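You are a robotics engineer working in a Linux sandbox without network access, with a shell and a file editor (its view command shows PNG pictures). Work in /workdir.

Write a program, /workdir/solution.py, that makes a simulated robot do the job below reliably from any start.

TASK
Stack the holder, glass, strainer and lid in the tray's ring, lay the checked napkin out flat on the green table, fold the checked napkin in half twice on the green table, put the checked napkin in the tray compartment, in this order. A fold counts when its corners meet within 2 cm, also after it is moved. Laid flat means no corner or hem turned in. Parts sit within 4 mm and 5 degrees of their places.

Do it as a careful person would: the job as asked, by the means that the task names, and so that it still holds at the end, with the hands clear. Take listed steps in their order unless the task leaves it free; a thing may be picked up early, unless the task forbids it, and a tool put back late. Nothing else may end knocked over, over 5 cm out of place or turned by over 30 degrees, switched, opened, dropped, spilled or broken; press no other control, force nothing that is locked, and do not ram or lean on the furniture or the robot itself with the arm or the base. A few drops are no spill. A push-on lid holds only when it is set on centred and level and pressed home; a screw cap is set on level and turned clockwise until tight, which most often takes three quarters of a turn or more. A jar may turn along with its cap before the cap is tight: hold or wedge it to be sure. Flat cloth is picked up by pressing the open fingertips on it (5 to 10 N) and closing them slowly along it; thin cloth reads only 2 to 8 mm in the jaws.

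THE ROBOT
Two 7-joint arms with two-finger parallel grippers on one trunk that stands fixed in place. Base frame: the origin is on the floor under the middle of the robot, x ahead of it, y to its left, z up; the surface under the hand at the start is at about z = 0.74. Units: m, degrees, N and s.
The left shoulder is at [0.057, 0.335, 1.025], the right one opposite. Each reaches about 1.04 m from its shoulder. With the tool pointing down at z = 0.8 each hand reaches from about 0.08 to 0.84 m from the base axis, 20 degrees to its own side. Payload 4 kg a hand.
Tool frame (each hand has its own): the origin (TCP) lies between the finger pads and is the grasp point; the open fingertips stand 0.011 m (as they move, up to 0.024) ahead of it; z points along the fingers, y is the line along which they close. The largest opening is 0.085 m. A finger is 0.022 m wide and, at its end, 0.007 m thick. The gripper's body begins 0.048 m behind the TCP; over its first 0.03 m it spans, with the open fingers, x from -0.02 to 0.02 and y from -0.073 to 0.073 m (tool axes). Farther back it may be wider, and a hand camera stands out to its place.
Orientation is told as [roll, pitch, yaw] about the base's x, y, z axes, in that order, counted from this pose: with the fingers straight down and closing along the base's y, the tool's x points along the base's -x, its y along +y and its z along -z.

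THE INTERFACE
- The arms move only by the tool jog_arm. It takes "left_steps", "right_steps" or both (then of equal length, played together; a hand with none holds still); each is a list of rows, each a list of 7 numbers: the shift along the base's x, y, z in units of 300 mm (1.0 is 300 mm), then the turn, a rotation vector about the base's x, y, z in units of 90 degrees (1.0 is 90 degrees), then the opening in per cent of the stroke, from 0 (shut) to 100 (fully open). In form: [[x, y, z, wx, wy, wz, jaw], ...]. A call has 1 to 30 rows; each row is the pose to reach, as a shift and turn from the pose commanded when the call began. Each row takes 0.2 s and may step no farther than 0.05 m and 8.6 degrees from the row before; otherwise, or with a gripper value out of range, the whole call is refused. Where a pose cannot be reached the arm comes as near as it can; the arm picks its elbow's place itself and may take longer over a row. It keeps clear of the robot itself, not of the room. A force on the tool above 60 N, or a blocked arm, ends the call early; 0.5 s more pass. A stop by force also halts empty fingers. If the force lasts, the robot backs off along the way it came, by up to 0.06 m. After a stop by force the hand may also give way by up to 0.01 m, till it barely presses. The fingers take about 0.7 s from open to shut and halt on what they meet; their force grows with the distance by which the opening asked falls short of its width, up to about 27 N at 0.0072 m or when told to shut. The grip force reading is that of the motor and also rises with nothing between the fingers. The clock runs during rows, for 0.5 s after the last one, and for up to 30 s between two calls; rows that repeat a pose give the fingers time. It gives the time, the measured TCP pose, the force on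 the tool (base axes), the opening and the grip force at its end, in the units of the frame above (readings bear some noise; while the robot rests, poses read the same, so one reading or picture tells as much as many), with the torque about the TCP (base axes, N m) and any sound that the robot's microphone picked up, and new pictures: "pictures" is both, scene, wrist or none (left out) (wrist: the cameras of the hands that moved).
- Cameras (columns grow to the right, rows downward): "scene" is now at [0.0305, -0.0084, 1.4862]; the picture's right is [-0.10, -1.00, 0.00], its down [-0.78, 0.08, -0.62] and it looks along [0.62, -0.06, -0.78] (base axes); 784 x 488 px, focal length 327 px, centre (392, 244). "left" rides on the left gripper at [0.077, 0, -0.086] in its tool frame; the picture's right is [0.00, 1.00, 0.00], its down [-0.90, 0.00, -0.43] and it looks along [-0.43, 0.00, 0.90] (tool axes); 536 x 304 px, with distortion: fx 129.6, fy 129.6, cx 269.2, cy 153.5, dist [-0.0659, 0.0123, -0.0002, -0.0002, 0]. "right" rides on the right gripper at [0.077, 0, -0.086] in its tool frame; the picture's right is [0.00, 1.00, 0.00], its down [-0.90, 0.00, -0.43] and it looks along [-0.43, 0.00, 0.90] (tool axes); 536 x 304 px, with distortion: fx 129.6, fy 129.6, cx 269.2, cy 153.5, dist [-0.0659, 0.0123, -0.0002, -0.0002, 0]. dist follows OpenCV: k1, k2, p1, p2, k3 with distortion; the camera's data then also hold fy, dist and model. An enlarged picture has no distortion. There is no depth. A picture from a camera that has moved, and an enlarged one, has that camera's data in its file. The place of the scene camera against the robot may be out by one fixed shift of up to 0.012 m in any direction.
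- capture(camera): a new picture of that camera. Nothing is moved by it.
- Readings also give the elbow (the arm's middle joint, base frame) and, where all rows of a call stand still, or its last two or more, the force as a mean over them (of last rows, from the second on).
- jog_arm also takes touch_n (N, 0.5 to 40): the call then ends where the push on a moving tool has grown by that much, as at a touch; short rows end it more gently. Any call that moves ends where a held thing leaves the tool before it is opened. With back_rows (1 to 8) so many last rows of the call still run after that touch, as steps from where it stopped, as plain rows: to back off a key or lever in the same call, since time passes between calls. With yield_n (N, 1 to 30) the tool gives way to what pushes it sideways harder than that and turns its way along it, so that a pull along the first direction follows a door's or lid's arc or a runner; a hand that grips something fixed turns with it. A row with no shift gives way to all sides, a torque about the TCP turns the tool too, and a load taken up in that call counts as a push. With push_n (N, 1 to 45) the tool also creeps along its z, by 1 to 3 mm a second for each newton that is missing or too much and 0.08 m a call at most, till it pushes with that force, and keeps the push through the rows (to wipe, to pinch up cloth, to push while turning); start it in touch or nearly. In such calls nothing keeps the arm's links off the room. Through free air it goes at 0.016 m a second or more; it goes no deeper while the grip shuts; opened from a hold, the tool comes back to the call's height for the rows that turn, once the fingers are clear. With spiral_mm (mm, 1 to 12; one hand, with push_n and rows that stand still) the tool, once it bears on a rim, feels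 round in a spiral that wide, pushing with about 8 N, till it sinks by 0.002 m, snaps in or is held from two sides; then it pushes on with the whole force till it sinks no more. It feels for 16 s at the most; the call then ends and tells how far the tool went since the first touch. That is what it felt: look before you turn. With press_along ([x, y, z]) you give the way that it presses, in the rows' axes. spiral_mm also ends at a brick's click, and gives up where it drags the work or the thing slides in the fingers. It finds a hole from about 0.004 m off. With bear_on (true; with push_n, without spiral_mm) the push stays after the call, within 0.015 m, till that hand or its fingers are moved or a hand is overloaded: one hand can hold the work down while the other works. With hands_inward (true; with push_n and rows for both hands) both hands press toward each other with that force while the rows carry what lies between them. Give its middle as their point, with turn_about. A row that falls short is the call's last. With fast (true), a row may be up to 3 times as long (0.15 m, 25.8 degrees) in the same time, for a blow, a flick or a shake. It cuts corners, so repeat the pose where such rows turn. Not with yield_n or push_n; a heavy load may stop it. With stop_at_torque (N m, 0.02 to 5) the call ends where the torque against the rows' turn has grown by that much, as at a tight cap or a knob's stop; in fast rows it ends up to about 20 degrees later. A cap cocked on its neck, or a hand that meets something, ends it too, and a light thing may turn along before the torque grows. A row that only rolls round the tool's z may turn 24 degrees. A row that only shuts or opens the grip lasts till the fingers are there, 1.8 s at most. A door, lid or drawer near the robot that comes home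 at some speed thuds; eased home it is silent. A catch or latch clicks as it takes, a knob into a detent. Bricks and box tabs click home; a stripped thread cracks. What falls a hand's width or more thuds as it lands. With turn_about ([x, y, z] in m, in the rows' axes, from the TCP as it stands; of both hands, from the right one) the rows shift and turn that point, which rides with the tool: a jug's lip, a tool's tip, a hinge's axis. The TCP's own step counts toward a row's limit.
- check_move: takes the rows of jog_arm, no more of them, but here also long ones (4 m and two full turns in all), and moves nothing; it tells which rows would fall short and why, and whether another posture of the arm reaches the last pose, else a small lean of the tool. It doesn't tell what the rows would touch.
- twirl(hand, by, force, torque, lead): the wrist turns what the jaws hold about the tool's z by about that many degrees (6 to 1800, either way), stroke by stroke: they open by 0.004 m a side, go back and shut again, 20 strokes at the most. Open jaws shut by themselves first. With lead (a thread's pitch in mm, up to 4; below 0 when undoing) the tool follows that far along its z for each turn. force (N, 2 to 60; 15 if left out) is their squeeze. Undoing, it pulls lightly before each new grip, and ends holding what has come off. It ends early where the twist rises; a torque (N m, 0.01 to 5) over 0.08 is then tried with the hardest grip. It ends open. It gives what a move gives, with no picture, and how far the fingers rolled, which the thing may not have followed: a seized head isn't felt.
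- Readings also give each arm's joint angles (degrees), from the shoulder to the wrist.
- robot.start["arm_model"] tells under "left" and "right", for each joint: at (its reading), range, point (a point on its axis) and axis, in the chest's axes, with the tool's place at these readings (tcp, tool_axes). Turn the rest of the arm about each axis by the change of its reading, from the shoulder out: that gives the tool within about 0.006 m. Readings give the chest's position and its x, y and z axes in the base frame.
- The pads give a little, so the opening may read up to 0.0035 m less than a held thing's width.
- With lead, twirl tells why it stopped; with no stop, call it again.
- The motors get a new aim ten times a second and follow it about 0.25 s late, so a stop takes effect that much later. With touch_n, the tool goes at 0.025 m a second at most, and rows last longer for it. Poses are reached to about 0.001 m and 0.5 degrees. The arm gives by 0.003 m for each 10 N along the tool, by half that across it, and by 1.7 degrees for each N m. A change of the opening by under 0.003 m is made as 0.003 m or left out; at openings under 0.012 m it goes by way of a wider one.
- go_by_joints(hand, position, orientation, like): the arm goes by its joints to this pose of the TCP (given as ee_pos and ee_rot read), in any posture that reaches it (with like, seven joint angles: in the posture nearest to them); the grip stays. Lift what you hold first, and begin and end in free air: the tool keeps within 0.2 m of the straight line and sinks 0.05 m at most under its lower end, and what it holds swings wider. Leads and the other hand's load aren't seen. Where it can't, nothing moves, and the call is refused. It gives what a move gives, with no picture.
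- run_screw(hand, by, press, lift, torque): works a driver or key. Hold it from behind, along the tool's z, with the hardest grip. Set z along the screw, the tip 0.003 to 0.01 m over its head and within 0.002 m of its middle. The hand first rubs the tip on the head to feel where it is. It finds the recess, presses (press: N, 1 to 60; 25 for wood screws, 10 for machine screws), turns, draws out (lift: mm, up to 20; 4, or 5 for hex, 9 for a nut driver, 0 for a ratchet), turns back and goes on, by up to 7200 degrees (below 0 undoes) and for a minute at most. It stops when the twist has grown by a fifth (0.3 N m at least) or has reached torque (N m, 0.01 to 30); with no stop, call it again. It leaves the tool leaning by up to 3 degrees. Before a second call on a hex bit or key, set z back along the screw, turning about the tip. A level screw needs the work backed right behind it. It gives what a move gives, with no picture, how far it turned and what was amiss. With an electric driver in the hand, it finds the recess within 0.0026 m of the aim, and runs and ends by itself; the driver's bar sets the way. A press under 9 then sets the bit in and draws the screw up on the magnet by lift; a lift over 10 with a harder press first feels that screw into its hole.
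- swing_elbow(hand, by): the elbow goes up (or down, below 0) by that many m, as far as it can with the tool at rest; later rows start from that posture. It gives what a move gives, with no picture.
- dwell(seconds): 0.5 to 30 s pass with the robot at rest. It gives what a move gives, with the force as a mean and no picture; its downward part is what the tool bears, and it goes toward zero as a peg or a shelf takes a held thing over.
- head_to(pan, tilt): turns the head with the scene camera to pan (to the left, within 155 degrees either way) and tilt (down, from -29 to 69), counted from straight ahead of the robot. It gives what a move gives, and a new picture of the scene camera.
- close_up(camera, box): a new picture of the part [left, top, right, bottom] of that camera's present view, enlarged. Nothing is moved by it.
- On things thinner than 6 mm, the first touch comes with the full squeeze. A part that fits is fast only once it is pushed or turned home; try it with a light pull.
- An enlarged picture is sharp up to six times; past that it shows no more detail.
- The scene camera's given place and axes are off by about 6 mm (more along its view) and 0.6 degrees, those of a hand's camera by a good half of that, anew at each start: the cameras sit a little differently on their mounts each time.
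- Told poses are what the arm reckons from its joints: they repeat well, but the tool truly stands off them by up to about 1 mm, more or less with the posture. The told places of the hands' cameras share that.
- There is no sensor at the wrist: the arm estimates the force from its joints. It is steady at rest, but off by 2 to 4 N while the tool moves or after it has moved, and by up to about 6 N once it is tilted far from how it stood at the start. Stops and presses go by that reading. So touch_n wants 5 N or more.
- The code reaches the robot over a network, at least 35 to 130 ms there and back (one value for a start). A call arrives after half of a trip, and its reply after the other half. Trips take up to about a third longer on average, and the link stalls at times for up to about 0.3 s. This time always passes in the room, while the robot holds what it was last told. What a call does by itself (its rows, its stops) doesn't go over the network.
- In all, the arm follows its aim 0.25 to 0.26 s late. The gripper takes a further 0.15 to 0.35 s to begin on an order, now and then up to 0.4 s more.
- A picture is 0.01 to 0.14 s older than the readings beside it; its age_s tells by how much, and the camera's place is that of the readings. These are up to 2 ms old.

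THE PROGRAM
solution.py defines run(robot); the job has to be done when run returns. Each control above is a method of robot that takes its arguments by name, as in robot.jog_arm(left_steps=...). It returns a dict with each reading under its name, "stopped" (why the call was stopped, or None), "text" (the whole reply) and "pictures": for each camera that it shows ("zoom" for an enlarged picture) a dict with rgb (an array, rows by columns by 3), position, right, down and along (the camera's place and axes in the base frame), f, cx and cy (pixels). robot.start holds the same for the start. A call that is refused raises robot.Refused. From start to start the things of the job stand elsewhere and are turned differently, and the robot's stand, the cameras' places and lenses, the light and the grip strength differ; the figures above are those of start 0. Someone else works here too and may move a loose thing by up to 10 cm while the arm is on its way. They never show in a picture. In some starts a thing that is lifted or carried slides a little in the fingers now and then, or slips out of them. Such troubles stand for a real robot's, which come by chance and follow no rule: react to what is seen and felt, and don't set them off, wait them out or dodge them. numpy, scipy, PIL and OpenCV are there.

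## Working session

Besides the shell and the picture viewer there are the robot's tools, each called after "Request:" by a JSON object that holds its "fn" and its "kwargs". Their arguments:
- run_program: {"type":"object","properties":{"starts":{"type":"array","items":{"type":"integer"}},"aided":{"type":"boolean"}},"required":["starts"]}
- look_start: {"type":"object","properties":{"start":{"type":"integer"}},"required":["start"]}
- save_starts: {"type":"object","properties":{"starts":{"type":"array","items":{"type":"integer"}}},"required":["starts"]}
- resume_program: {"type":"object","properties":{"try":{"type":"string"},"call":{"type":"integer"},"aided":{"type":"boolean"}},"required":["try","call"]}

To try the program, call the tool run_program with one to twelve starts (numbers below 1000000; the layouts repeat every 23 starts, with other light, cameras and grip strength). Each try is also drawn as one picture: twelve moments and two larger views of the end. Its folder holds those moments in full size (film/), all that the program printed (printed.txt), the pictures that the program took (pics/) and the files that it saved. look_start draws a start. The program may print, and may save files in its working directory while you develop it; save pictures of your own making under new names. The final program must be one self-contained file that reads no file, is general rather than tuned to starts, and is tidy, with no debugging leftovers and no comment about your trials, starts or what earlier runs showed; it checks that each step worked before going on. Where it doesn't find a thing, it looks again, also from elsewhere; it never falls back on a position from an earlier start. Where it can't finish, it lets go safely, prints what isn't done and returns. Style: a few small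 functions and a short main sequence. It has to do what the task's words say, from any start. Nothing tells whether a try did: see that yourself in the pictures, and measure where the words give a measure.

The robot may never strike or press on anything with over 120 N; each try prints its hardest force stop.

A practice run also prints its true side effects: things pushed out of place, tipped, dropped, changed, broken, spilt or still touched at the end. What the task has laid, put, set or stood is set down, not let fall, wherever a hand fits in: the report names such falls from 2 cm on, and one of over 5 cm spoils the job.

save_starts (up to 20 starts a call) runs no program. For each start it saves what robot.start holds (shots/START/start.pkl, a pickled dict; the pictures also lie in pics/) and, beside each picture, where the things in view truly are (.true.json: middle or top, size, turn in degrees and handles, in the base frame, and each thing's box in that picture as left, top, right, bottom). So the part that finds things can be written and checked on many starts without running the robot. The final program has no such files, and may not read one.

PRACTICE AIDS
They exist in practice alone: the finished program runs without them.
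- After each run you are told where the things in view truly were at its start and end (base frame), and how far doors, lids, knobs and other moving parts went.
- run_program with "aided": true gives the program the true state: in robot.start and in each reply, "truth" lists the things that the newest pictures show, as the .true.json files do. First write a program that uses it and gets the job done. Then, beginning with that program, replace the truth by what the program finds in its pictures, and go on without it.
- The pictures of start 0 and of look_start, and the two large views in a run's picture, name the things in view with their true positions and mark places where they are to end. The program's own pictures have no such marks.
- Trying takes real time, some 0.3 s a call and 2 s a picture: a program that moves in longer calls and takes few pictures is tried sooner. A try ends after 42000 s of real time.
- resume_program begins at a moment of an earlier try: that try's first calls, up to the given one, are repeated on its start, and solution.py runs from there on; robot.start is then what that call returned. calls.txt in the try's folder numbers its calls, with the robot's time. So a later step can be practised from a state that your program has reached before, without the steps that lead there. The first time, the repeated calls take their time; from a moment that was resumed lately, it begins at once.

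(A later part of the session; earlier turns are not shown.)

```bash
cd /workdir/src; cat ALL; wc -l $(cat ALL); cat fold.py
```

```text
core.py see.py parts.py stack.py napkin.py fold.py main.py
  247 core.py
  298 see.py
  249 parts.py
  373 stack.py
  131 napkin.py
  358 fold.py
   36 main.py
 1692 total


# ---------------------------------------------------------------- handling the napkin

HOVER = 0.92
NEAR, FAR = (0, 1), (3, 2)
SPLAY = (14, -12)
TRAIL = 0.12
HANG = 0.175
# Attempts to pinch the folded strip: the left hand's pitch, and how many mm inside crease and hem the hands take it.
STRIP_PINCHES = ((14, -1, 8), (24, 1, 9), (14, -2, 10), (24, 3, 10), (19, 0, 11), (14, -1, 8), (24, 2, 12))
# A pinch at the crease of the folded strip reads more than this when it has both layers.
BOTH_LAYERS = 0.00215
# How far outside a crease the fingers are aimed to scoop it.
OUTSIDE = 0.005
# How hanging cloth is laid down: distance still to go, height, and share of the hands' roll.
LANDING = np.array([(0.22, HANG, 0), (0.185, 0.14, 0.3), (0.11, 0.08, 0.75), (0.04, 0.038, 1), (0, 0.025, 1)])
# How fingers shut on a crease: stages of (opening, roll that keeps the outer finger on the table).
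SCOOP = (((42, 6), (42, 6), (42, 6), (34, 7.2), (26, 9)), ((18, 6), (18, 6)), ((10, 0), (10, 0)))


def parked(tray):
    """Where the hands wait, out of the scene camera's way to the right of the tray."""
    return {"left": (np.array([tray[0] - 0.1, max(0.1, tray[1]), 0.96]), tool(-255)),
            "right": (np.array([tray[0] - 0.085, min(-0.45, tray[1] - 0.54), 0.96]), tool(-255))}


def touching(point, axes, jaw, height):
    """The pose that has the fingertips' lowest edge at this height over point."""
    edge = fingertips(jaw / 100 * STROKE) * axes[:, 2] - 0.011 * np.clip(axes[2, 0] / 0.04, -1, 1) * axes[:, 0]
    edge -= 0.007 * np.clip(axes[2, 1] / 0.1, -1, 1) * axes[:, 1]
    return level(point) + UP * height - edge, axes, jaw


def fingertip(axes, jaw, side):
    """From the TCP to the tip of the finger on this side; with no side, to the middle between the tips."""
    width = jaw / 100 * STROKE
    return axes[:, 2] * fingertips(width) + axes[:, 1] * np.sign(axes[:, 1] @ side) * width / 2


def abreast(points, pitches):
    """Holds (point, axes) for two hands that stand side by side and close across the line between them."""
    way = points[1] - points[0]
    return {h: (p, within_reach(h, p + 0.045 * UP, tool(heading(way) - 180, pitch), -leftward(way)))
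            for h, p, pitch in zip(HANDS, points, pitches)}


def towing(start, ahead, end):
    """Points for the fingers, each with a heading, that line a trailing napkin up with end early and draw it there."""
    course, rear = heading(ahead) % 360, level(start) - TRAIL * ahead
    way = [(level(start), course)]
    while (point := rear + TRAIL * towards(course))[1] < end[1]:
        if norm(point - way[-1][0]) > 0.016:
            way.append((point, course))
        course += np.clip(heading([end[0] - rear[0], 0.025]) - course, -3, 3)
        rear = rear + 0.002 * towards(course)
    return way + [(point, course)]


class Folder:
    """Spreads, folds and puts away the napkin with both hands."""

    def __init__(self, arms, eyes, tray):
        self.arms, self.eyes, self.tray = arms, eyes, tray
        self.park = parked(tray)
        self.stand_back()
        self.front = table_front(eyes.look("scene"), tray)
        self.middle = np.array([self.front + 0.21, self.left - 0.21, CLOTH])
        self.napkin = self.marks = self.pitches = None

    @property
    def left(self):
        """The y at which the tray begins."""
        return min(on_tray(self.tray, TRAY_SIZE * [i, j, 0] / 2)[1] for i in (-1, 1) for j in (-1, 1))

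    def tips(self, hand):
        position, axes = self.arms.pose(hand)
        return position + TIP * axes[:, 2]

    def stand_back(self):
        """Takes both hands up and out of the scene camera's way."""
        arms = self.arms
        arms.go({h: [aloft(h, self.tips(h), arms.pose(h)[1], HOVER)] for h in HANDS if self.tips(h)[2] < HOVER - 0.01})
        if not all(arms.arrived(h, *self.park[h]) for h in HANDS):
            arms.travel(self.park)

    def look(self):
        """Finds the napkin; if need be in a wider view, and with the hands farther aside."""
        for aside in (0, 0.14):
            self.park = {h: (p + [0, side * aside, 0], axes) for side, (h, (p, axes)) in zip((1, -1), self.park.items())}
            self.stand_back()
            for half in (0.22, 0.34, 0.5):
                self.napkin = spot_napkin(self.eyes.look("scene", self.middle, half), self.middle[2])
                if self.napkin:
                    return self.napkin
        raise Trouble("the napkin is not to be seen")

    def hover(self, holds, jaw, height):
        """Brings the fingertips to this height over the holds."""
        if max(norm(level(self.tips(h) - point)) for h, (point, _) in holds.items()) > 0.08:
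            self.arms.travel({h: aloft(h, *hold, HOVER) for h, hold in holds.items()}, jaw=jaw)
            self.arms.raise_elbows()
        self.arms.go({h: [touching(*hold, jaw, height)] for h, hold in holds.items()})

    def press_on(self, holds, jaw, force):
        """Sets the fingertips on the cloth; gives the options that keep them pressed there, or None if it was moved."""
        self.hover(holds, jaw, 0.785)
        if not self.napkin.still_in(self.eyes.look("scene", self.napkin.centre, 0.22)):
            return None
        offset = max(0.0, *(self.arms.state[h + "_force"][2] for h in holds))
        self.arms.go({h: [touching(*hold, jaw, self.middle[2] + 0.003)] for h, hold in holds.items()}, step=0.021)
        return dict(push_n=force + offset, press_along=[0, 0, -1])

    def slide(self, starts, ends):
        """Presses both hands' shut fingertips on the cloth and slides them along; tells whether the cloth was there."""
        yaw = np.clip(heading(starts[1] - starts[0]), -115, -65) - 180
        close = min(norm(starts[1] - starts[0]), norm(ends[1] - ends[0])) < 0.22
        holds = {}
        for h, a, b, pitch in zip(HANDS, starts, ends, (18, -12) if close else (6, -6)):
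            farthest = max(a, b, key=lambda p: norm(p - SHOULDER[h]))
            holds[h] = a, within_reach(h, farthest + 0.04 * UP, tool(yaw, pitch))
        pressing = self.press_on(holds, 0, 6)
        if pressing:
            self.arms.go({h: [()] * 3 for h in HANDS}, **pressing)
            self.arms.go({h: [(self.arms.pose(h)[0] + level(b - a),)] for h, a, b in zip(HANDS, starts, ends)},
                         step=0.015, **pressing)
        return bool(pressing)

    def drag(self, pair, depth, goal):
        """Slides the points this deep inside two corners to goal(corners, k)."""
        for _ in range(3):
            corners = self.look().corners
            if self.slide([inset(corners, k, depth) for k in pair], [goal(corners, k) for k in pair]):
                return

    def lay_flat(self):
        """Pulls the corners out into a square beside the tray. A push inward first rolls out what is tucked under."""
        deep, wide, near_left = SIDE + 0.015, SIDE + 0.004, [self.front + 0.025, self.left - 0.038, CLOTH]
        square = np.array([[0, 0, 0], [0, -wide, 0], [deep, -wide, 0], [deep, 0, 0]]) + near_left
        self.drag(NEAR, 0.02, lambda corners, k: inset(square, k, 0.02))
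        for pair in (FAR, NEAR, FAR, NEAR, FAR):
            self.drag(pair, 0.045, lambda corners, k: inset(corners, k, 0.07))
            self.drag(pair, 0.02, lambda corners, k: inset(square, k, 0.02))
            if self.look().flat():
                self.marks = self.napkin.middle_mark(1), self.napkin.middle_mark(0)
                return
        raise Trouble("the napkin does not lie flat")

    def gather(self, holds, pressing, stages, firm=(), still=np.zeros(3)):
        """Shuts the pressing fingers in stages; tells whether all hold some cloth.

        The firm hands shut anew if they have halted on loose cloth. The finger on one side can stay still.
        """
        arms = self.arms
        for stage in stages:
            paths = {h: [] for h in holds}
            for h, (_, axes) in holds.items():
                tip = arms.pose(h)[0] + fingertip(arms.pose(h)[1], arms.jaw[h], still)
                for k, (jaw, roll) in enumerate(stage):
                    rolled = turn(-leftward(still), roll) @ axes
                    # A row without a shift would wait for the fingers.
                    nudge = 0.001 * level(axes[:, 0]) * (k % 2 == 0)
                    paths[h].append((tip + nudge - fingertip(rolled, jaw, still), rolled, jaw))
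            with suppress(Slipped):
                arms.go(paths, **pressing)
        with suppress(Slipped):
            arms.go({h: [(arms.pose(h)[0] + 0.003 * UP,), (None, None, 0)] for h in holds})
        for _ in range(3):
            with suppress(Slipped):
                arms.go({h: [(None, None, 4), (None, None, 0)] for h in firm if arms.state[h + "_gripper_force"] < 15})
        if min(arms.width(h) for h in holds) > EMPTY:
            return True
        self.let_go(np.zeros(3), holds)
        return False

    def pinch(self, holds, jaw, firm):
        """Gathers a ridge of cloth in each hand; tells whether that worked."""
        pressing = self.press_on(holds, jaw, 8)
        stages = [[(narrower, 0) for narrower in stage] for stage in ((jaw, *range(jaw, 25, -8), 26), (18, 18))]
        return bool(pressing) and self.gather(holds, pressing, stages, firm)

    def swing(self, stations, pull=0.0):
        """Carries the held edge through stations of (middle, height, heading, left roll, right roll)."""
        half = (norm(level(self.tips("right") - self.tips("left"))) + pull) / 2
        paths = {h: [] for h in HANDS}
        for middle, height, way, *rolls in stations:
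            for h, side, pitch, roll in zip(HANDS, (-1, 1), self.pitches, rolls):
                axes = turn(towards(way), roll) @ tool(way - 180, pitch)
                paths[h].append(aloft(h, middle + side * half * towards(way), axes, TABLE + height))
        if not self.arms.carry(paths, 0.035):
            raise Trouble("the hands cannot carry the napkin all the way")

    def held_edge(self):
        left, right = self.tips("left"), self.tips("right")
        return (left + right) / 2, heading(right - left)

    def let_go(self, ahead, hands=HANDS):
        """Opens the fingers, keeping the one over the cloth where it is, and draws them off."""
        paths = {}
        for hand in hands:
            position, axes = self.arms.pose(hand)
            paths[hand] = [(position + ahead * jaw / 200 * STROKE + 0.001 * k * UP, None, jaw)
                           for k, jaw in enumerate((15, 30, 30, 30), 1)]
            upright = turn(leftward(ahead), -0.3 * np.degrees(np.arcsin(-axes[:, 2] @ ahead))) @ axes
            paths[hand].append(aloft(hand, self.tips(hand) + 0.04 * ahead, upright, self.tips(hand)[2] + 0.035))
        self.arms.go(paths)

    def sight(self, ends, mark, jaw):
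        """Measures both ends of a fold line with the hands' cameras; None if the cloth does not end there."""
        way = unit(ends[1] - ends[0])
        self.hover(abreast([end - 0.035 * way for end in ends], SPLAY), jaw, 0.81)
        found = []
        for hand, end, inward in zip(HANDS, ends, (way, -way)):
            view = self.eyes.look(hand, end + 0.015 * inward, 0.05)
            found.append(cloth_edge(view, end + leftward(way) * way_to_mark(view, end, leftward(way), inward, mark), inward))
        return None if any(end is None for end in found) else found

    def take_across(self, ends, mark, insets, pitches, jaw, firm, pull, thickness=EMPTY):
        """Pinches both ends of a fold line and lifts them until the two halves hang; tells whether that worked.

        The left hand has to hold more than this thickness of cloth.
        """
        ends = self.sight(ends, mark, jaw)
        if ends is None:
            return False
        way = unit(ends[1] - ends[0])
        if not self.pinch(abreast((ends[0] + insets[0] * way, ends[1] - insets[1] * way), pitches), jaw, firm):
            return False
        self.pitches = pitches
        middle, way = self.held_edge()
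        with suppress(Slipped):
            self.swing([(middle, 0.035, way, 0, 0)], pull)
            if self.arms.width("left") > thickness:
                self.swing([(middle, HANG, way, 0, 0)])
                return True
        with suppress(Slipped):
            self.swing([(middle, 0.008, way, 0, 0)])
        self.let_go(np.zeros(3))
        return False

    def lay_down(self, end, way, ahead, first, last, further=0.0):
        """Trails the hanging cloth onto the table while the hands roll over, so that it leaves the fingers nearly straight.

        Drawing it further along the table rolls out a hem that has landed tucked under.
        """
        self.swing([(end - (back + further) * ahead, height, way, *np.add(first, share * np.subtract(last, first)))
                    for back, height, share in LANDING] + [(end, LANDING[-1, 1], way, *last)])
        self.let_go(ahead)

    def check_size(self, share, what):
        if abs(self.look().share / share - 1) > 0.12:
            raise Trouble(f"{what} has not come out even")

    def fold_once(self):
        """Lifts the middle line and lays the hanging halves down with the crease towards the tray.

        The half that comes to lie below is left a little longer, so that the next pinch takes both layers.
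        """
        for _ in range(3):
            mark = self.marks[0] - 0.0005 / CHECK
            left, right = self.napkin.halfway(3, -mark), self.napkin.halfway(1, mark)
            ends = self.napkin.span(left, unit(right - left))
            if self.take_across(ends, mark, (0.006, 0.022), (14, 14), 42, HANDS, 0.003):
                break
            self.lay_flat()
        else:
            raise Trouble("the fingers do not get hold of the napkin")
        middle, way = self.held_edge()
        end = np.array([self.front + 0.02 + SIDE / 2, min(self.left - 0.13, -0.19), TABLE])
        self.swing([((middle + end - LANDING[0, 0] * towards(90)) / 2, HANG, way / 2, -25, -5)])
        self.lay_down(end, 0, towards(90), (-45, -10), (-52, -43))
        self.check_size(1 / 2, "the first fold")

    def straighten(self):
        """Pulls both ends of the folded strip, which draws out a ridge across it."""
        for pair, x in ((NEAR, self.front + 0.04), (FAR, self.front + SIDE + 0.01)):
            self.drag(pair, 0.025, lambda corners, k: np.array([x, *inset(corners, k, 0.025)[1:]]))
        self.look()

    def fold_again(self):
        """Lifts the middle of the folded strip and lays its halves down with the crease towards the robot."""
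        for tries, (pitch, *insets) in enumerate(STRIP_PINCHES):
            napkin, mark = self.napkin, self.marks[1]
            ends = napkin.span(napkin.halfway(1, mark), -leftward(unit(napkin.corners[3] - napkin.corners[0])))
            thickness = BOTH_LAYERS if tries < 5 else EMPTY
            if self.take_across(ends, mark, np.divide(insets, 1000), (pitch, 4), 50, ["right"], 0.001, thickness):
                break
            self.straighten()
        else:
            raise Trouble("the fingers do not get hold of the napkin")
        self.lay_down(np.array([0.6, self.held_edge()[0][1], TABLE]), -90, towards(180), (60, 60), (60, 60), 0.05)
        self.check_size(1 / 4, "the second fold")

    def scoop(self, ahead):
        """Takes the middle of the crease that faces about this way with the right hand; gives the way it truly faces.

        One finger presses behind the crease, which raises it; the other one slides along the table and under it.
        """
        for _ in range(3):
            corners = self.napkin.corners
            ahead = max(-leftward(unit(np.roll(corners, -1, 0) - corners)), key=lambda outward: outward @ ahead)
            edge, axes = self.napkin.span(self.napkin.centre, ahead)[1], tool(heading(ahead) + 90)
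            axes = within_reach("right", edge + 0.04 * UP, axes, ahead)
            self.hover({"right": (edge, axes)}, 50, 0.81)
            edge = cloth_edge(self.eyes.look("right", edge, 0.05), edge, -ahead)
            jaw, roll = SCOOP[0][0]
            rolled = turn(leftward(ahead), roll) @ axes
            pressing = edge is not None and self.press_on({"right": (edge + OUTSIDE * ahead, rolled)}, jaw, 8)
            if pressing and self.gather({"right": (edge, axes)}, pressing, SCOOP, still=-ahead):
                return ahead
            self.look()
        raise Trouble("the fingers do not get hold of the folded napkin")

    def tow(self, ahead):
        """Draws the napkin over the table and the tray's rim. It stays low, as its halves would shift if it hung."""
        end = on_tray(self.tray, COMPARTMENT + [-0.006, 0.07, 0])
        places = [self.left - 0.12, self.left - 0.07, self.left - 0.03, self.left + 0.05, end[1] - 0.04, end[1]]
        heights, path = [0.012, 0.04, 0.06, 0.06, 0.035, 0.018], []
        for k, (point, way) in enumerate(towing(self.tips("right"), ahead, end)):
            axes = turn(towards(way + 90), np.interp(k, [0, 2, 9], [0, 10, 20])) @ tool(way + 90)
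            path.append(aloft("right", point, axes, TABLE + np.interp(point[1], places, heights)))
        if not self.arms.carry({"right": path}, 0.03):
            raise Trouble("the hand cannot draw the napkin all the way")
        self.let_go(towards(90), ["right"])

    def check_in_tray(self):
        corners = (self.look().corners - self.middle) @ turn(UP, self.tray[2])
        if (np.abs(corners) > COMPARTMENT_SIZE / 2 + 0.008).any() or abs(4 * self.napkin.share - 1) > 0.2:
            raise Trouble("the napkin does not lie folded in the compartment")

    def smooth(self):
        """Holds the crease down and strokes out the top layer, if its stripes show that its hem lies back from the rest."""
        napkin = self.napkin
        way = unit(napkin.corners[1] + napkin.corners[2] - napkin.corners[0] - napkin.corners[3])
        crease, hem = napkin.span(napkin.centre - 0.04 * leftward(way), way)
        mark = self.marks[1] + (SIDE / 2 - 0.039) / CHECK
        short = 0.011 - way_to_mark(napkin.view, hem - 0.05 * way, way, leftward(way), mark)
        if short > 0.007:
            pin = crease + 0.012 * way
            self.slide((pin, hem - (short + 0.018) * way), (pin, hem - 0.014 * way))
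            self.check_in_tray()

    def put_away(self):
        self.park["left"] = np.array([0.45, self.tray[1] + 0.38, 1.0]), tool(-255)
        self.stand_back()
        self.arms.raise_elbows()
        ahead, self.tray = towards(180), tray_now(self.eyes, self.tray)
        for _ in range(3):
            try:
                self.tow(self.scoop(ahead))
                break
            except Slipped:
                ahead = towards(yaw_of(self.arms.pose("right")[1]) - 90)
                self.let_go(ahead, ["right"])
                self.look()
        self.middle = on_tray(self.tray, COMPARTMENT + 0.012 * UP)
        self.check_in_tray()
        self.smooth()
```

```bash
cd /workdir/src; cat napkin.py main.py; cat xe.py
```

```text
# ---------------------------------------------------------------- seeing the napkin

SIDE = 0.314
CHECK = 0.0291
OFF_MIDDLE = 0.19
CLOTH = TABLE + 0.001


class Napkin:
    """The napkin's outline, with its corners in the order near left, near right, far right, far left.

    Places on the cloth are counted in checks, with whole numbers on the red stripes.
    """

    def __init__(self, view, outline):
        self.view, self.outline = view, outline
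        self.share = cv2.contourArea(np.float32(outline[:, :2])) / SIDE ** 2
        hull = outline[cv2.convexHull(np.float32(outline[:, :2]), returnPoints=False)[:, 0]]
        quads = [widest_quad(hull, start) for start in range(0, 90, 15)]
        corners = max(quads, key=lambda quad: cv2.contourArea(np.float32(quad[:, :2])))
        self.centre = corners.mean(0)
        diagonals = np.array([towards(135 + 90 * k) for k in range(4)])
        self.corners = max((np.roll(corners, k, 0) for k in range(4)),
                           key=lambda c: (unit(c - self.centre) * diagonals).sum() - 8 * max(0, 0.24 - norm(c[1] - c[2])))

    def span(self, point, way):
        """Where the line through point along way enters and leaves the cloth."""
        near = self.outline[np.abs((self.outline - point) @ leftward(way)) < 0.012]
        along = (near - point) @ way
        middle = (along.min() + along.max()) / 2
        return point + way * np.median(along[along < middle]), point + way * np.median(along[along >= middle])

    def ruler(self, k):
        """Points along the side from corner k, and the count of checks at each."""
        a, b = self.corners[k], self.corners[(k + 1) % 4]
        way, t = unit(b - a), np.arange(0, norm(b - a), 0.001)
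        points = a + t[:, None] * way
        red = stripes(self.view, points, leftward(way))
        wave = (red - red.mean()) * np.exp(-2j * np.pi * t / CHECK) * np.clip(np.minimum(t, t[-1] - t) / 0.008, 0, 1)
        return points, t / CHECK + np.unwrap(np.angle(gaussian_filter1d(wave, 20, mode="constant"))) / (2 * np.pi)

    def middle_mark(self, k):
        """Where the middle of this side and of the opposite one falls: a little before or behind a stripe."""
        marks = [sign * self.ruler(side)[1][[0, -1]].mean() for sign, side in ((1, k), (-1, (k + 2) % 4))]
        return np.copysign(OFF_MIDDLE, np.sin(2 * np.pi * np.array(marks)).sum())

    def halfway(self, k, mark):
        """The point near the middle of the side from corner k where the checks show this mark."""
        points, checks = self.ruler(k)
        return points[np.abs(checks - mark - np.round(checks[[0, -1]].mean() - mark)).argmin()]

    def sharpness(self, k):
        """How far corner k stands out from the hems beside it; a corner that is turned in is blunt."""
        near = self.outline[np.abs(norm(self.outline - self.corners[k]) - 0.014) < 0.002] - self.corners[k]
        inward = unit(inset(self.corners, k, 1) - self.corners[k])
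        sides = [near[near @ leftward(inward) * sign > 0] @ inward for sign in (1, -1)]
        return np.mean([side.mean() if len(side) else 0 for side in sides])

    def flat(self):
        """Whether the whole area, all the checks along each hem and four sharp corners show."""
        return self.share > 0.955 and all(np.ptp(self.ruler(k)[1]) > 10.4 and self.sharpness(k) > 0.0072 for k in range(4))

    def still_in(self, view):
        """Whether a newer view shows no table where the cloth was."""
        inside = self.outline + 0.007 * unit(self.centre - self.outline)
        return np.mean(redness(view.sample(view.project(inside))) < 0.1) < 0.07


def inset(corners, k, depth):
    return corners[k] + depth * (unit(corners[(k + 1) % 4] - corners[k]) + unit(corners[k - 1] - corners[k]))


def widest_quad(hull, start):
    """Four points of the hull, anticlockwise, that enclose as much as any near them."""
    quad = np.array([hull[(hull @ towards(start + 90 * k)).argmax()] for k in range(4)])
    for k in list(range(4)) * 3:
        quad[k] = hull[(hull @ leftward(quad[k - 1] - quad[(k + 1) % 4])).argmax()]
    return quad


def spot_napkin(view, z=CLOTH):
    """The patch of red checks, if all of it is in view."""
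    red = redness(view.image)
    cloth = cv2.morphologyEx(np.uint8((red > 0.17) & (blueness(view.image) > -0.14)), cv2.MORPH_OPEN, np.ones((5, 5)))
    checks = np.uint8((red > 0.62) & (cloth > 0))
    count, labels = cv2.connectedComponents(cloth)
    votes = np.bincount(labels[checks > 0], minlength=count)
    if votes.max() < 150:
        return None
    patch = np.uint8(labels == votes.argmax())
    pixels = max(cv2.findContours(patch, cv2.RETR_EXTERNAL, cv2.CHAIN_APPROX_NONE)[0], key=len)[:, 0]
    outline = view.onto(pixels, z)
    unchecked = cv2.distanceTransform(1 - checks, cv2.DIST_L2, 3)[patch > 0].max() / view.scale(outline[0])
    if pixels.min() < 2 or (pixels.max(0) > np.array(patch.shape[::-1]) - 3).any() or unchecked > 0.05:
        return None
    return Napkin(view, outline)


def stripes(view, points, aside):
    """How red the cloth is beside each point, over the width of one check."""
    band = points[:, None] + np.arange(0.01, 0.01 + CHECK, 0.002)[:, None] * aside
    return np.nan_to_num(redness(view.sample(view.project(band)))).mean(1)


def way_to_mark(view, point, way, aside, mark):
    """How far it is along way from point to the nearest place where the checks show this mark."""
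    t = np.arange(-1, 1, 0.02)
    wave = stripes(view, point + CHECK * t[:, None] * way, aside) * (1 + np.cos(np.pi * t))
    return CHECK * np.angle((wave * np.exp(2j * np.pi * (t + mark))).sum()) / (2 * np.pi)


def cloth_edge(view, point, inward):
    """Where the cloth begins on the line through point; None if that is not near."""
    t = np.arange(-0.016, 0.0161, 0.0005)
    band = point + t[:, None, None] * inward + np.linspace(-0.018, 0.018, 13)[:, None] * leftward(inward)
    red = redness(view.sample(view.project(band)))
    table = np.median(red[:4])
    covered = (red > table + 0.13).mean(1)
    if not abs(table) < 0.12 or covered[:4].mean() > 0.2 or covered[-4:].mean() < 0.8:
        return None
    return point + inward * (t[-1] - 0.0005 * covered.sum())


def table_front(view, tray):
    """The x of the table's near edge to the right of the tray."""
    grid = plan_grid(0.002, TABLE, (0.15, tray[1] - 0.5), (tray[0], tray[1] - 0.15))
    green = np.abs(redness(view.sample(view.project(grid)))) < 0.12
    solid = cv2.erode(np.uint8(green), np.ones((9, 1)), anchor=(0, 0)).mean(1) > 0.3
    return grid[solid.argmax(), 0, 0]


# ---------------------------------------------------------------- the job

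def let_go_safely(arms):
    """Sets down whatever the hands hold and lifts them clear."""
    holding = [h for h in HANDS if arms.jaw[h] < 1 and arms.width(h) > EMPTY]
    with suppress(Slipped):
        arms.go({h: [(level(arms.pose(h)[0]) + UP * (TABLE + 0.03),)] for h in holding}, step=0.005, touch_n=6)
    arms.go({h: [(None, None, min(100, 100 * (arms.width(h) + 0.02) / STROKE))] for h in holding})
    arms.go({h: [(arms.pose(h)[0] + UP * max(0, 0.96 - arms.pose(h)[0][2]),)] for h in HANDS})


def steps(arms, eyes):
    """Does the job, pausing after each of its steps."""
    stacker = Stacker(arms, eyes, survey(arms, eyes))
    yield stacker.build()
    folder = Folder(arms, eyes, stacker.tray)
    yield folder.lay_flat()
    yield folder.fold_once()
    yield folder.fold_again()
    yield folder.put_away()
    yield stacker.check()


def run(robot):
    arms = Arms(robot)
    left_to_do = ["the stack", "laying the napkin flat", "the first fold", "the second fold", "putting the napkin away",
                  "the last check of the stack"]
    try:
        for _ in steps(arms, Eyes(robot, arms)):
            left_to_do.pop(0)
        print("The job is done.")
    except (Trouble, robot.Refused) as trouble:
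        print(f"Stopped: {trouble}. Not done: {', '.join(left_to_do)}.")
        let_go_safely(arms)
def dev(robot):
    S=((6,-5),(6,-8),(3,-6),(14,-1)); L=layout()
    seq=S if L in (5,16,2,8,7,6) else (); G['loud']=1
    f=cloth_only(robot); f.lay_flat(); f.fold_once(); c,_=corners(); print('## shift',np.round((c[[3,2]]-c[[0,1]])[:,:2]*1000).astype(int).tolist())
    sw=f.swing; cur={}; res=[]; tracer()
    def s2(stations,pull=0.0):
        try: sw(stations,pull)
        finally:
            if pull:
                cur['w']=[round(f.arms.width('left')*1e4),round(f.arms.state['left_gripper_force']),round(f.arms.width('right')*1e4)]
                f.eyes.look('left',f.tips('left'),0.045); LOG['pics'][-1]['tag']=f"{cur['v']} {cur['w']}"
    f.swing=s2
    try:
        for pitch,ins in seq+((6,-5),):
            cur.update(v=(pitch,ins),w=None); last=len(res)==len(seq)
            n,mark=f.napkin,f.marks[1]
            ends=n.span(n.halfway(1,mark),-leftward(unit(n.corners[3]-n.corners[0])))
            ok=f.take_across(ends,mark,(ins/1000,0.008),(pitch,4),50,['right'],0.001,EMPTY if last else 1); res.append((pitch,ins,cur['w']))
            if not last: f.straighten()
    finally: print('## grips',res)
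    if ok:
        f.lay_down(np.array([0.6,f.held_edge()[0][1],TABLE]),-90,towards(180),(60,60),(60,60),0.05); f.look()
        packet(f,f"fold2 top {round(TRUTH['checked napkin']['top_z']*1000-740)}",180,False)
        if not seq:
            try: f.put_away()
            finally: packet(f,'final',88,False)
```

View /tmp/b.png

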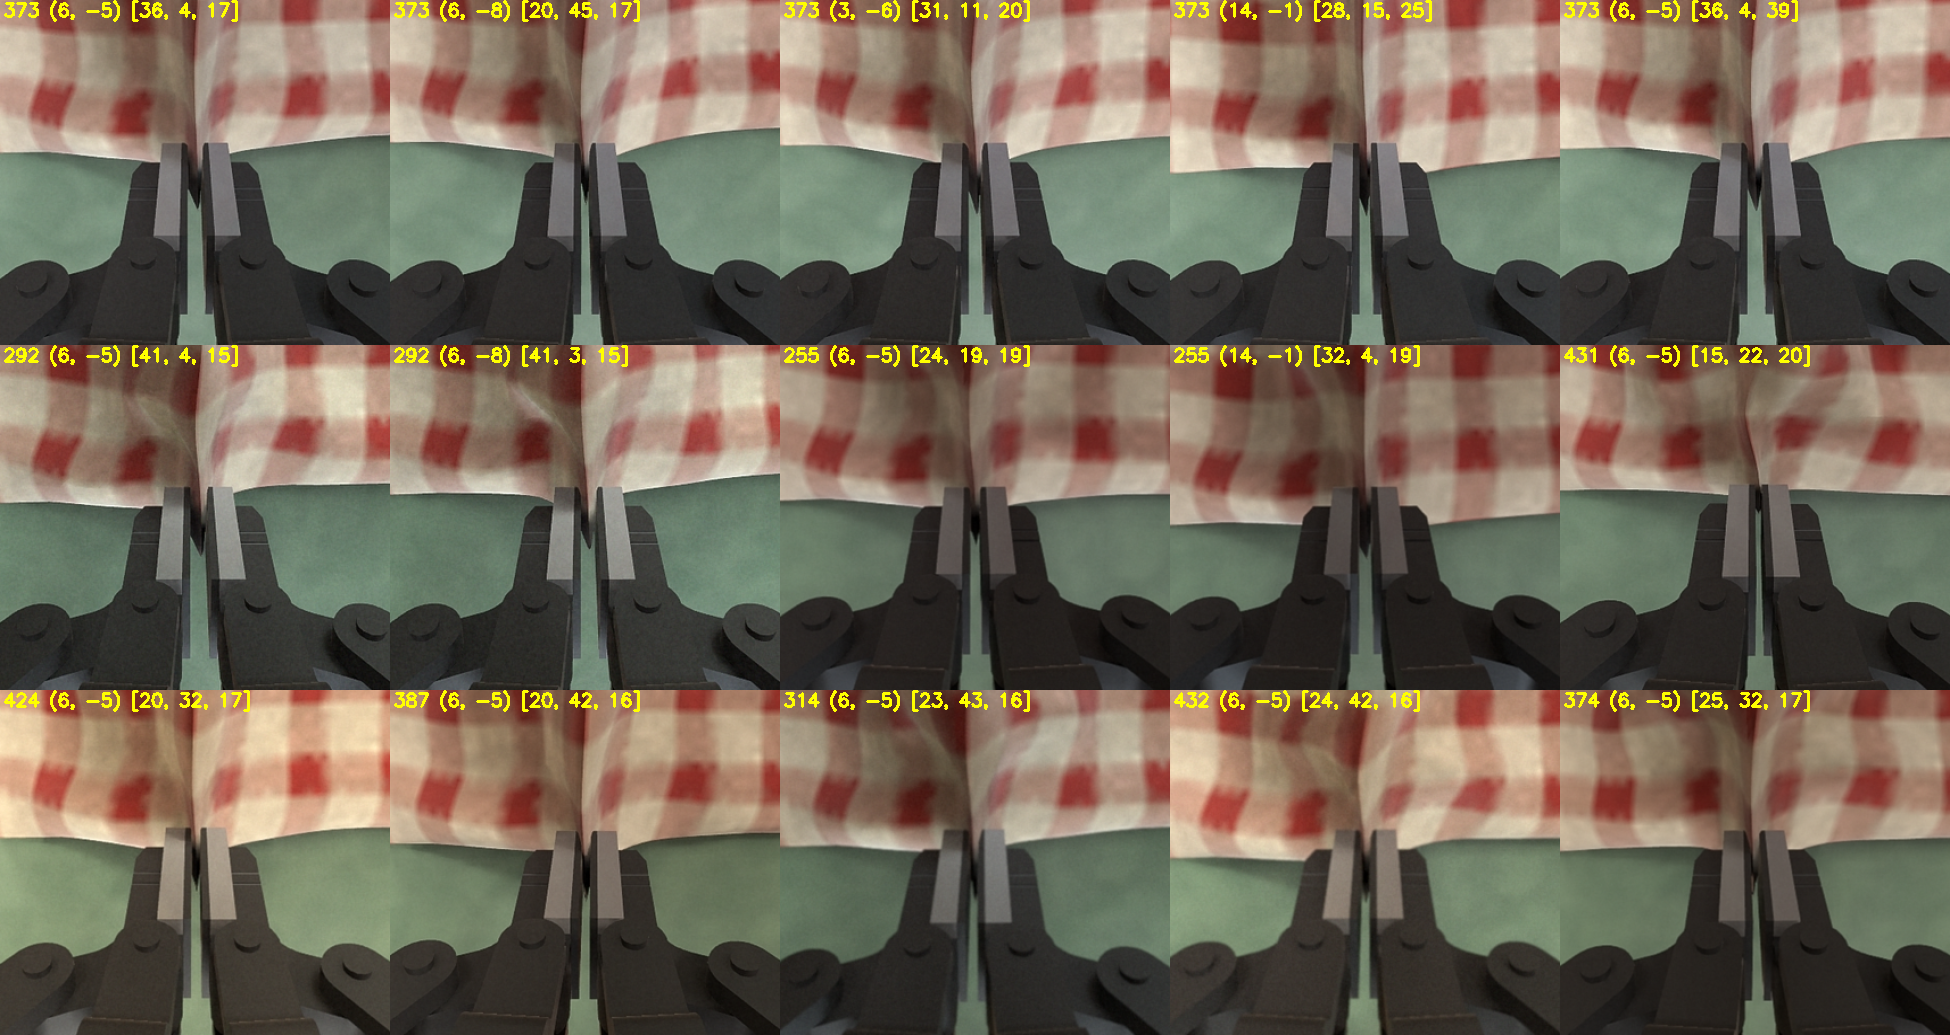

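```bash
cd /workdir; for d in runs/128_*; do echo $d; grep '##' $d/printed.txt | cut -c1-220; done | head -120
```

```text
runs/128_start233
## shift [[-1, -8], [2, 1]]
## grips [(6, -5, None)]
runs/128_start255
## shift [[2, -3], [4, 2]]
## grips [(6, -5, [24, 19, 19]), (6, -8, None), (3, -6, None), (14, -1, [32, 4, 19]), (6, -5, None)]
runs/128_start292
## shift [[4, -6], [8, 0]]
## grips [(6, -5, [41, 4, 15]), (6, -8, [41, 3, 15]), (3, -6, [24, 27, 15]), (14, -1, [24, 27, 20]), (6, -5, [32, 10, 20])]
## fold2 top 28 along [11, 10, 4] lat [6, 7, 2] max 13
runs/128_start314
## shift [[1, -3], [1, 2]]
## grips [(6, -5, [23, 43, 16])]
## fold2 top 15 along [2, -1, 3] lat [-2, 3, -1] max 6
## final along [2, -1, 4] lat [-2, 5, 4] max 8
runs/128_start358
## shift [[1, -3], [5, 2]]
## grips [(6, -5, None)]
runs/128_start373
## shift [[2, -4], [2, 0]]
## grips [(6, -5, [36, 4, 17]), (6, -8, [20, 45, 17]), (3, -6, [31, 11, 20]), (14, -1, [28, 15, 25]), (6, -5, [36, 4, 39])]
## fold2 top 32 along [4, 2, -3] lat [8, 12, 2] max 13
runs/128_start374
## shift [[1, -4], [1, 0]]
## grips [(6, -5, [25, 32, 17]), (6, -8, [25, 32, 17]), (3, -6, [25, 32, 17]), (14, -1, [25, 32, 17]), (6, -5, [25, 32, 25])]
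## fold2 top 30 along [4, 2, 0] lat [1, 9, -1] max 10
runs/128_start387
## shift [[-6, 0], [0, 1]]
## grips [(6, -5, [20, 42, 16])]
## fold2 top 16 along [0, 4, 5] lat [-4, 7, -1] max 12
## final along [1, 3, 5] lat [-4, 8, 2] max 12
runs/128_start422
## shift [[-3, -10], [1, -1]]
## grips [(6, -5, [35, 4, 15]), (6, -8, [33, 7, 15]), (3, -6, [35, 4, 15]), (14, -1, [24, 27, 20]), (6, -5, [40, 4, 20])]
## fold2 top 31 along [11, 8, 6] lat [2, 6, -3] max 11
runs/128_start424
## shift [[-6, 2], [1, 1]]
## grips [(6, -5, [20, 32, 17])]
## fold2 top 17 along [0, 6, 8] lat [-3, 10, 1] max 14
## final along [1, 3, 7] lat [-3, 11, 7] max 14
runs/128_start431
## shift [[-5, -2], [0, 1]]
## grips [(6, -5, [15, 22, 20])]
## fold2 top 20 along [0, -3, 1] lat [-2, -4, -5] max 8
## final along [0, -1, -39] lat [-1, 0, -21] max 45
runs/128_start432
## shift [[0, -9], [2, 1]]
## grips [(6, -5, [24, 42, 16])]
## fold2 top 19 along [2, 6, 9] lat [-6, 5, 0] max 12
```

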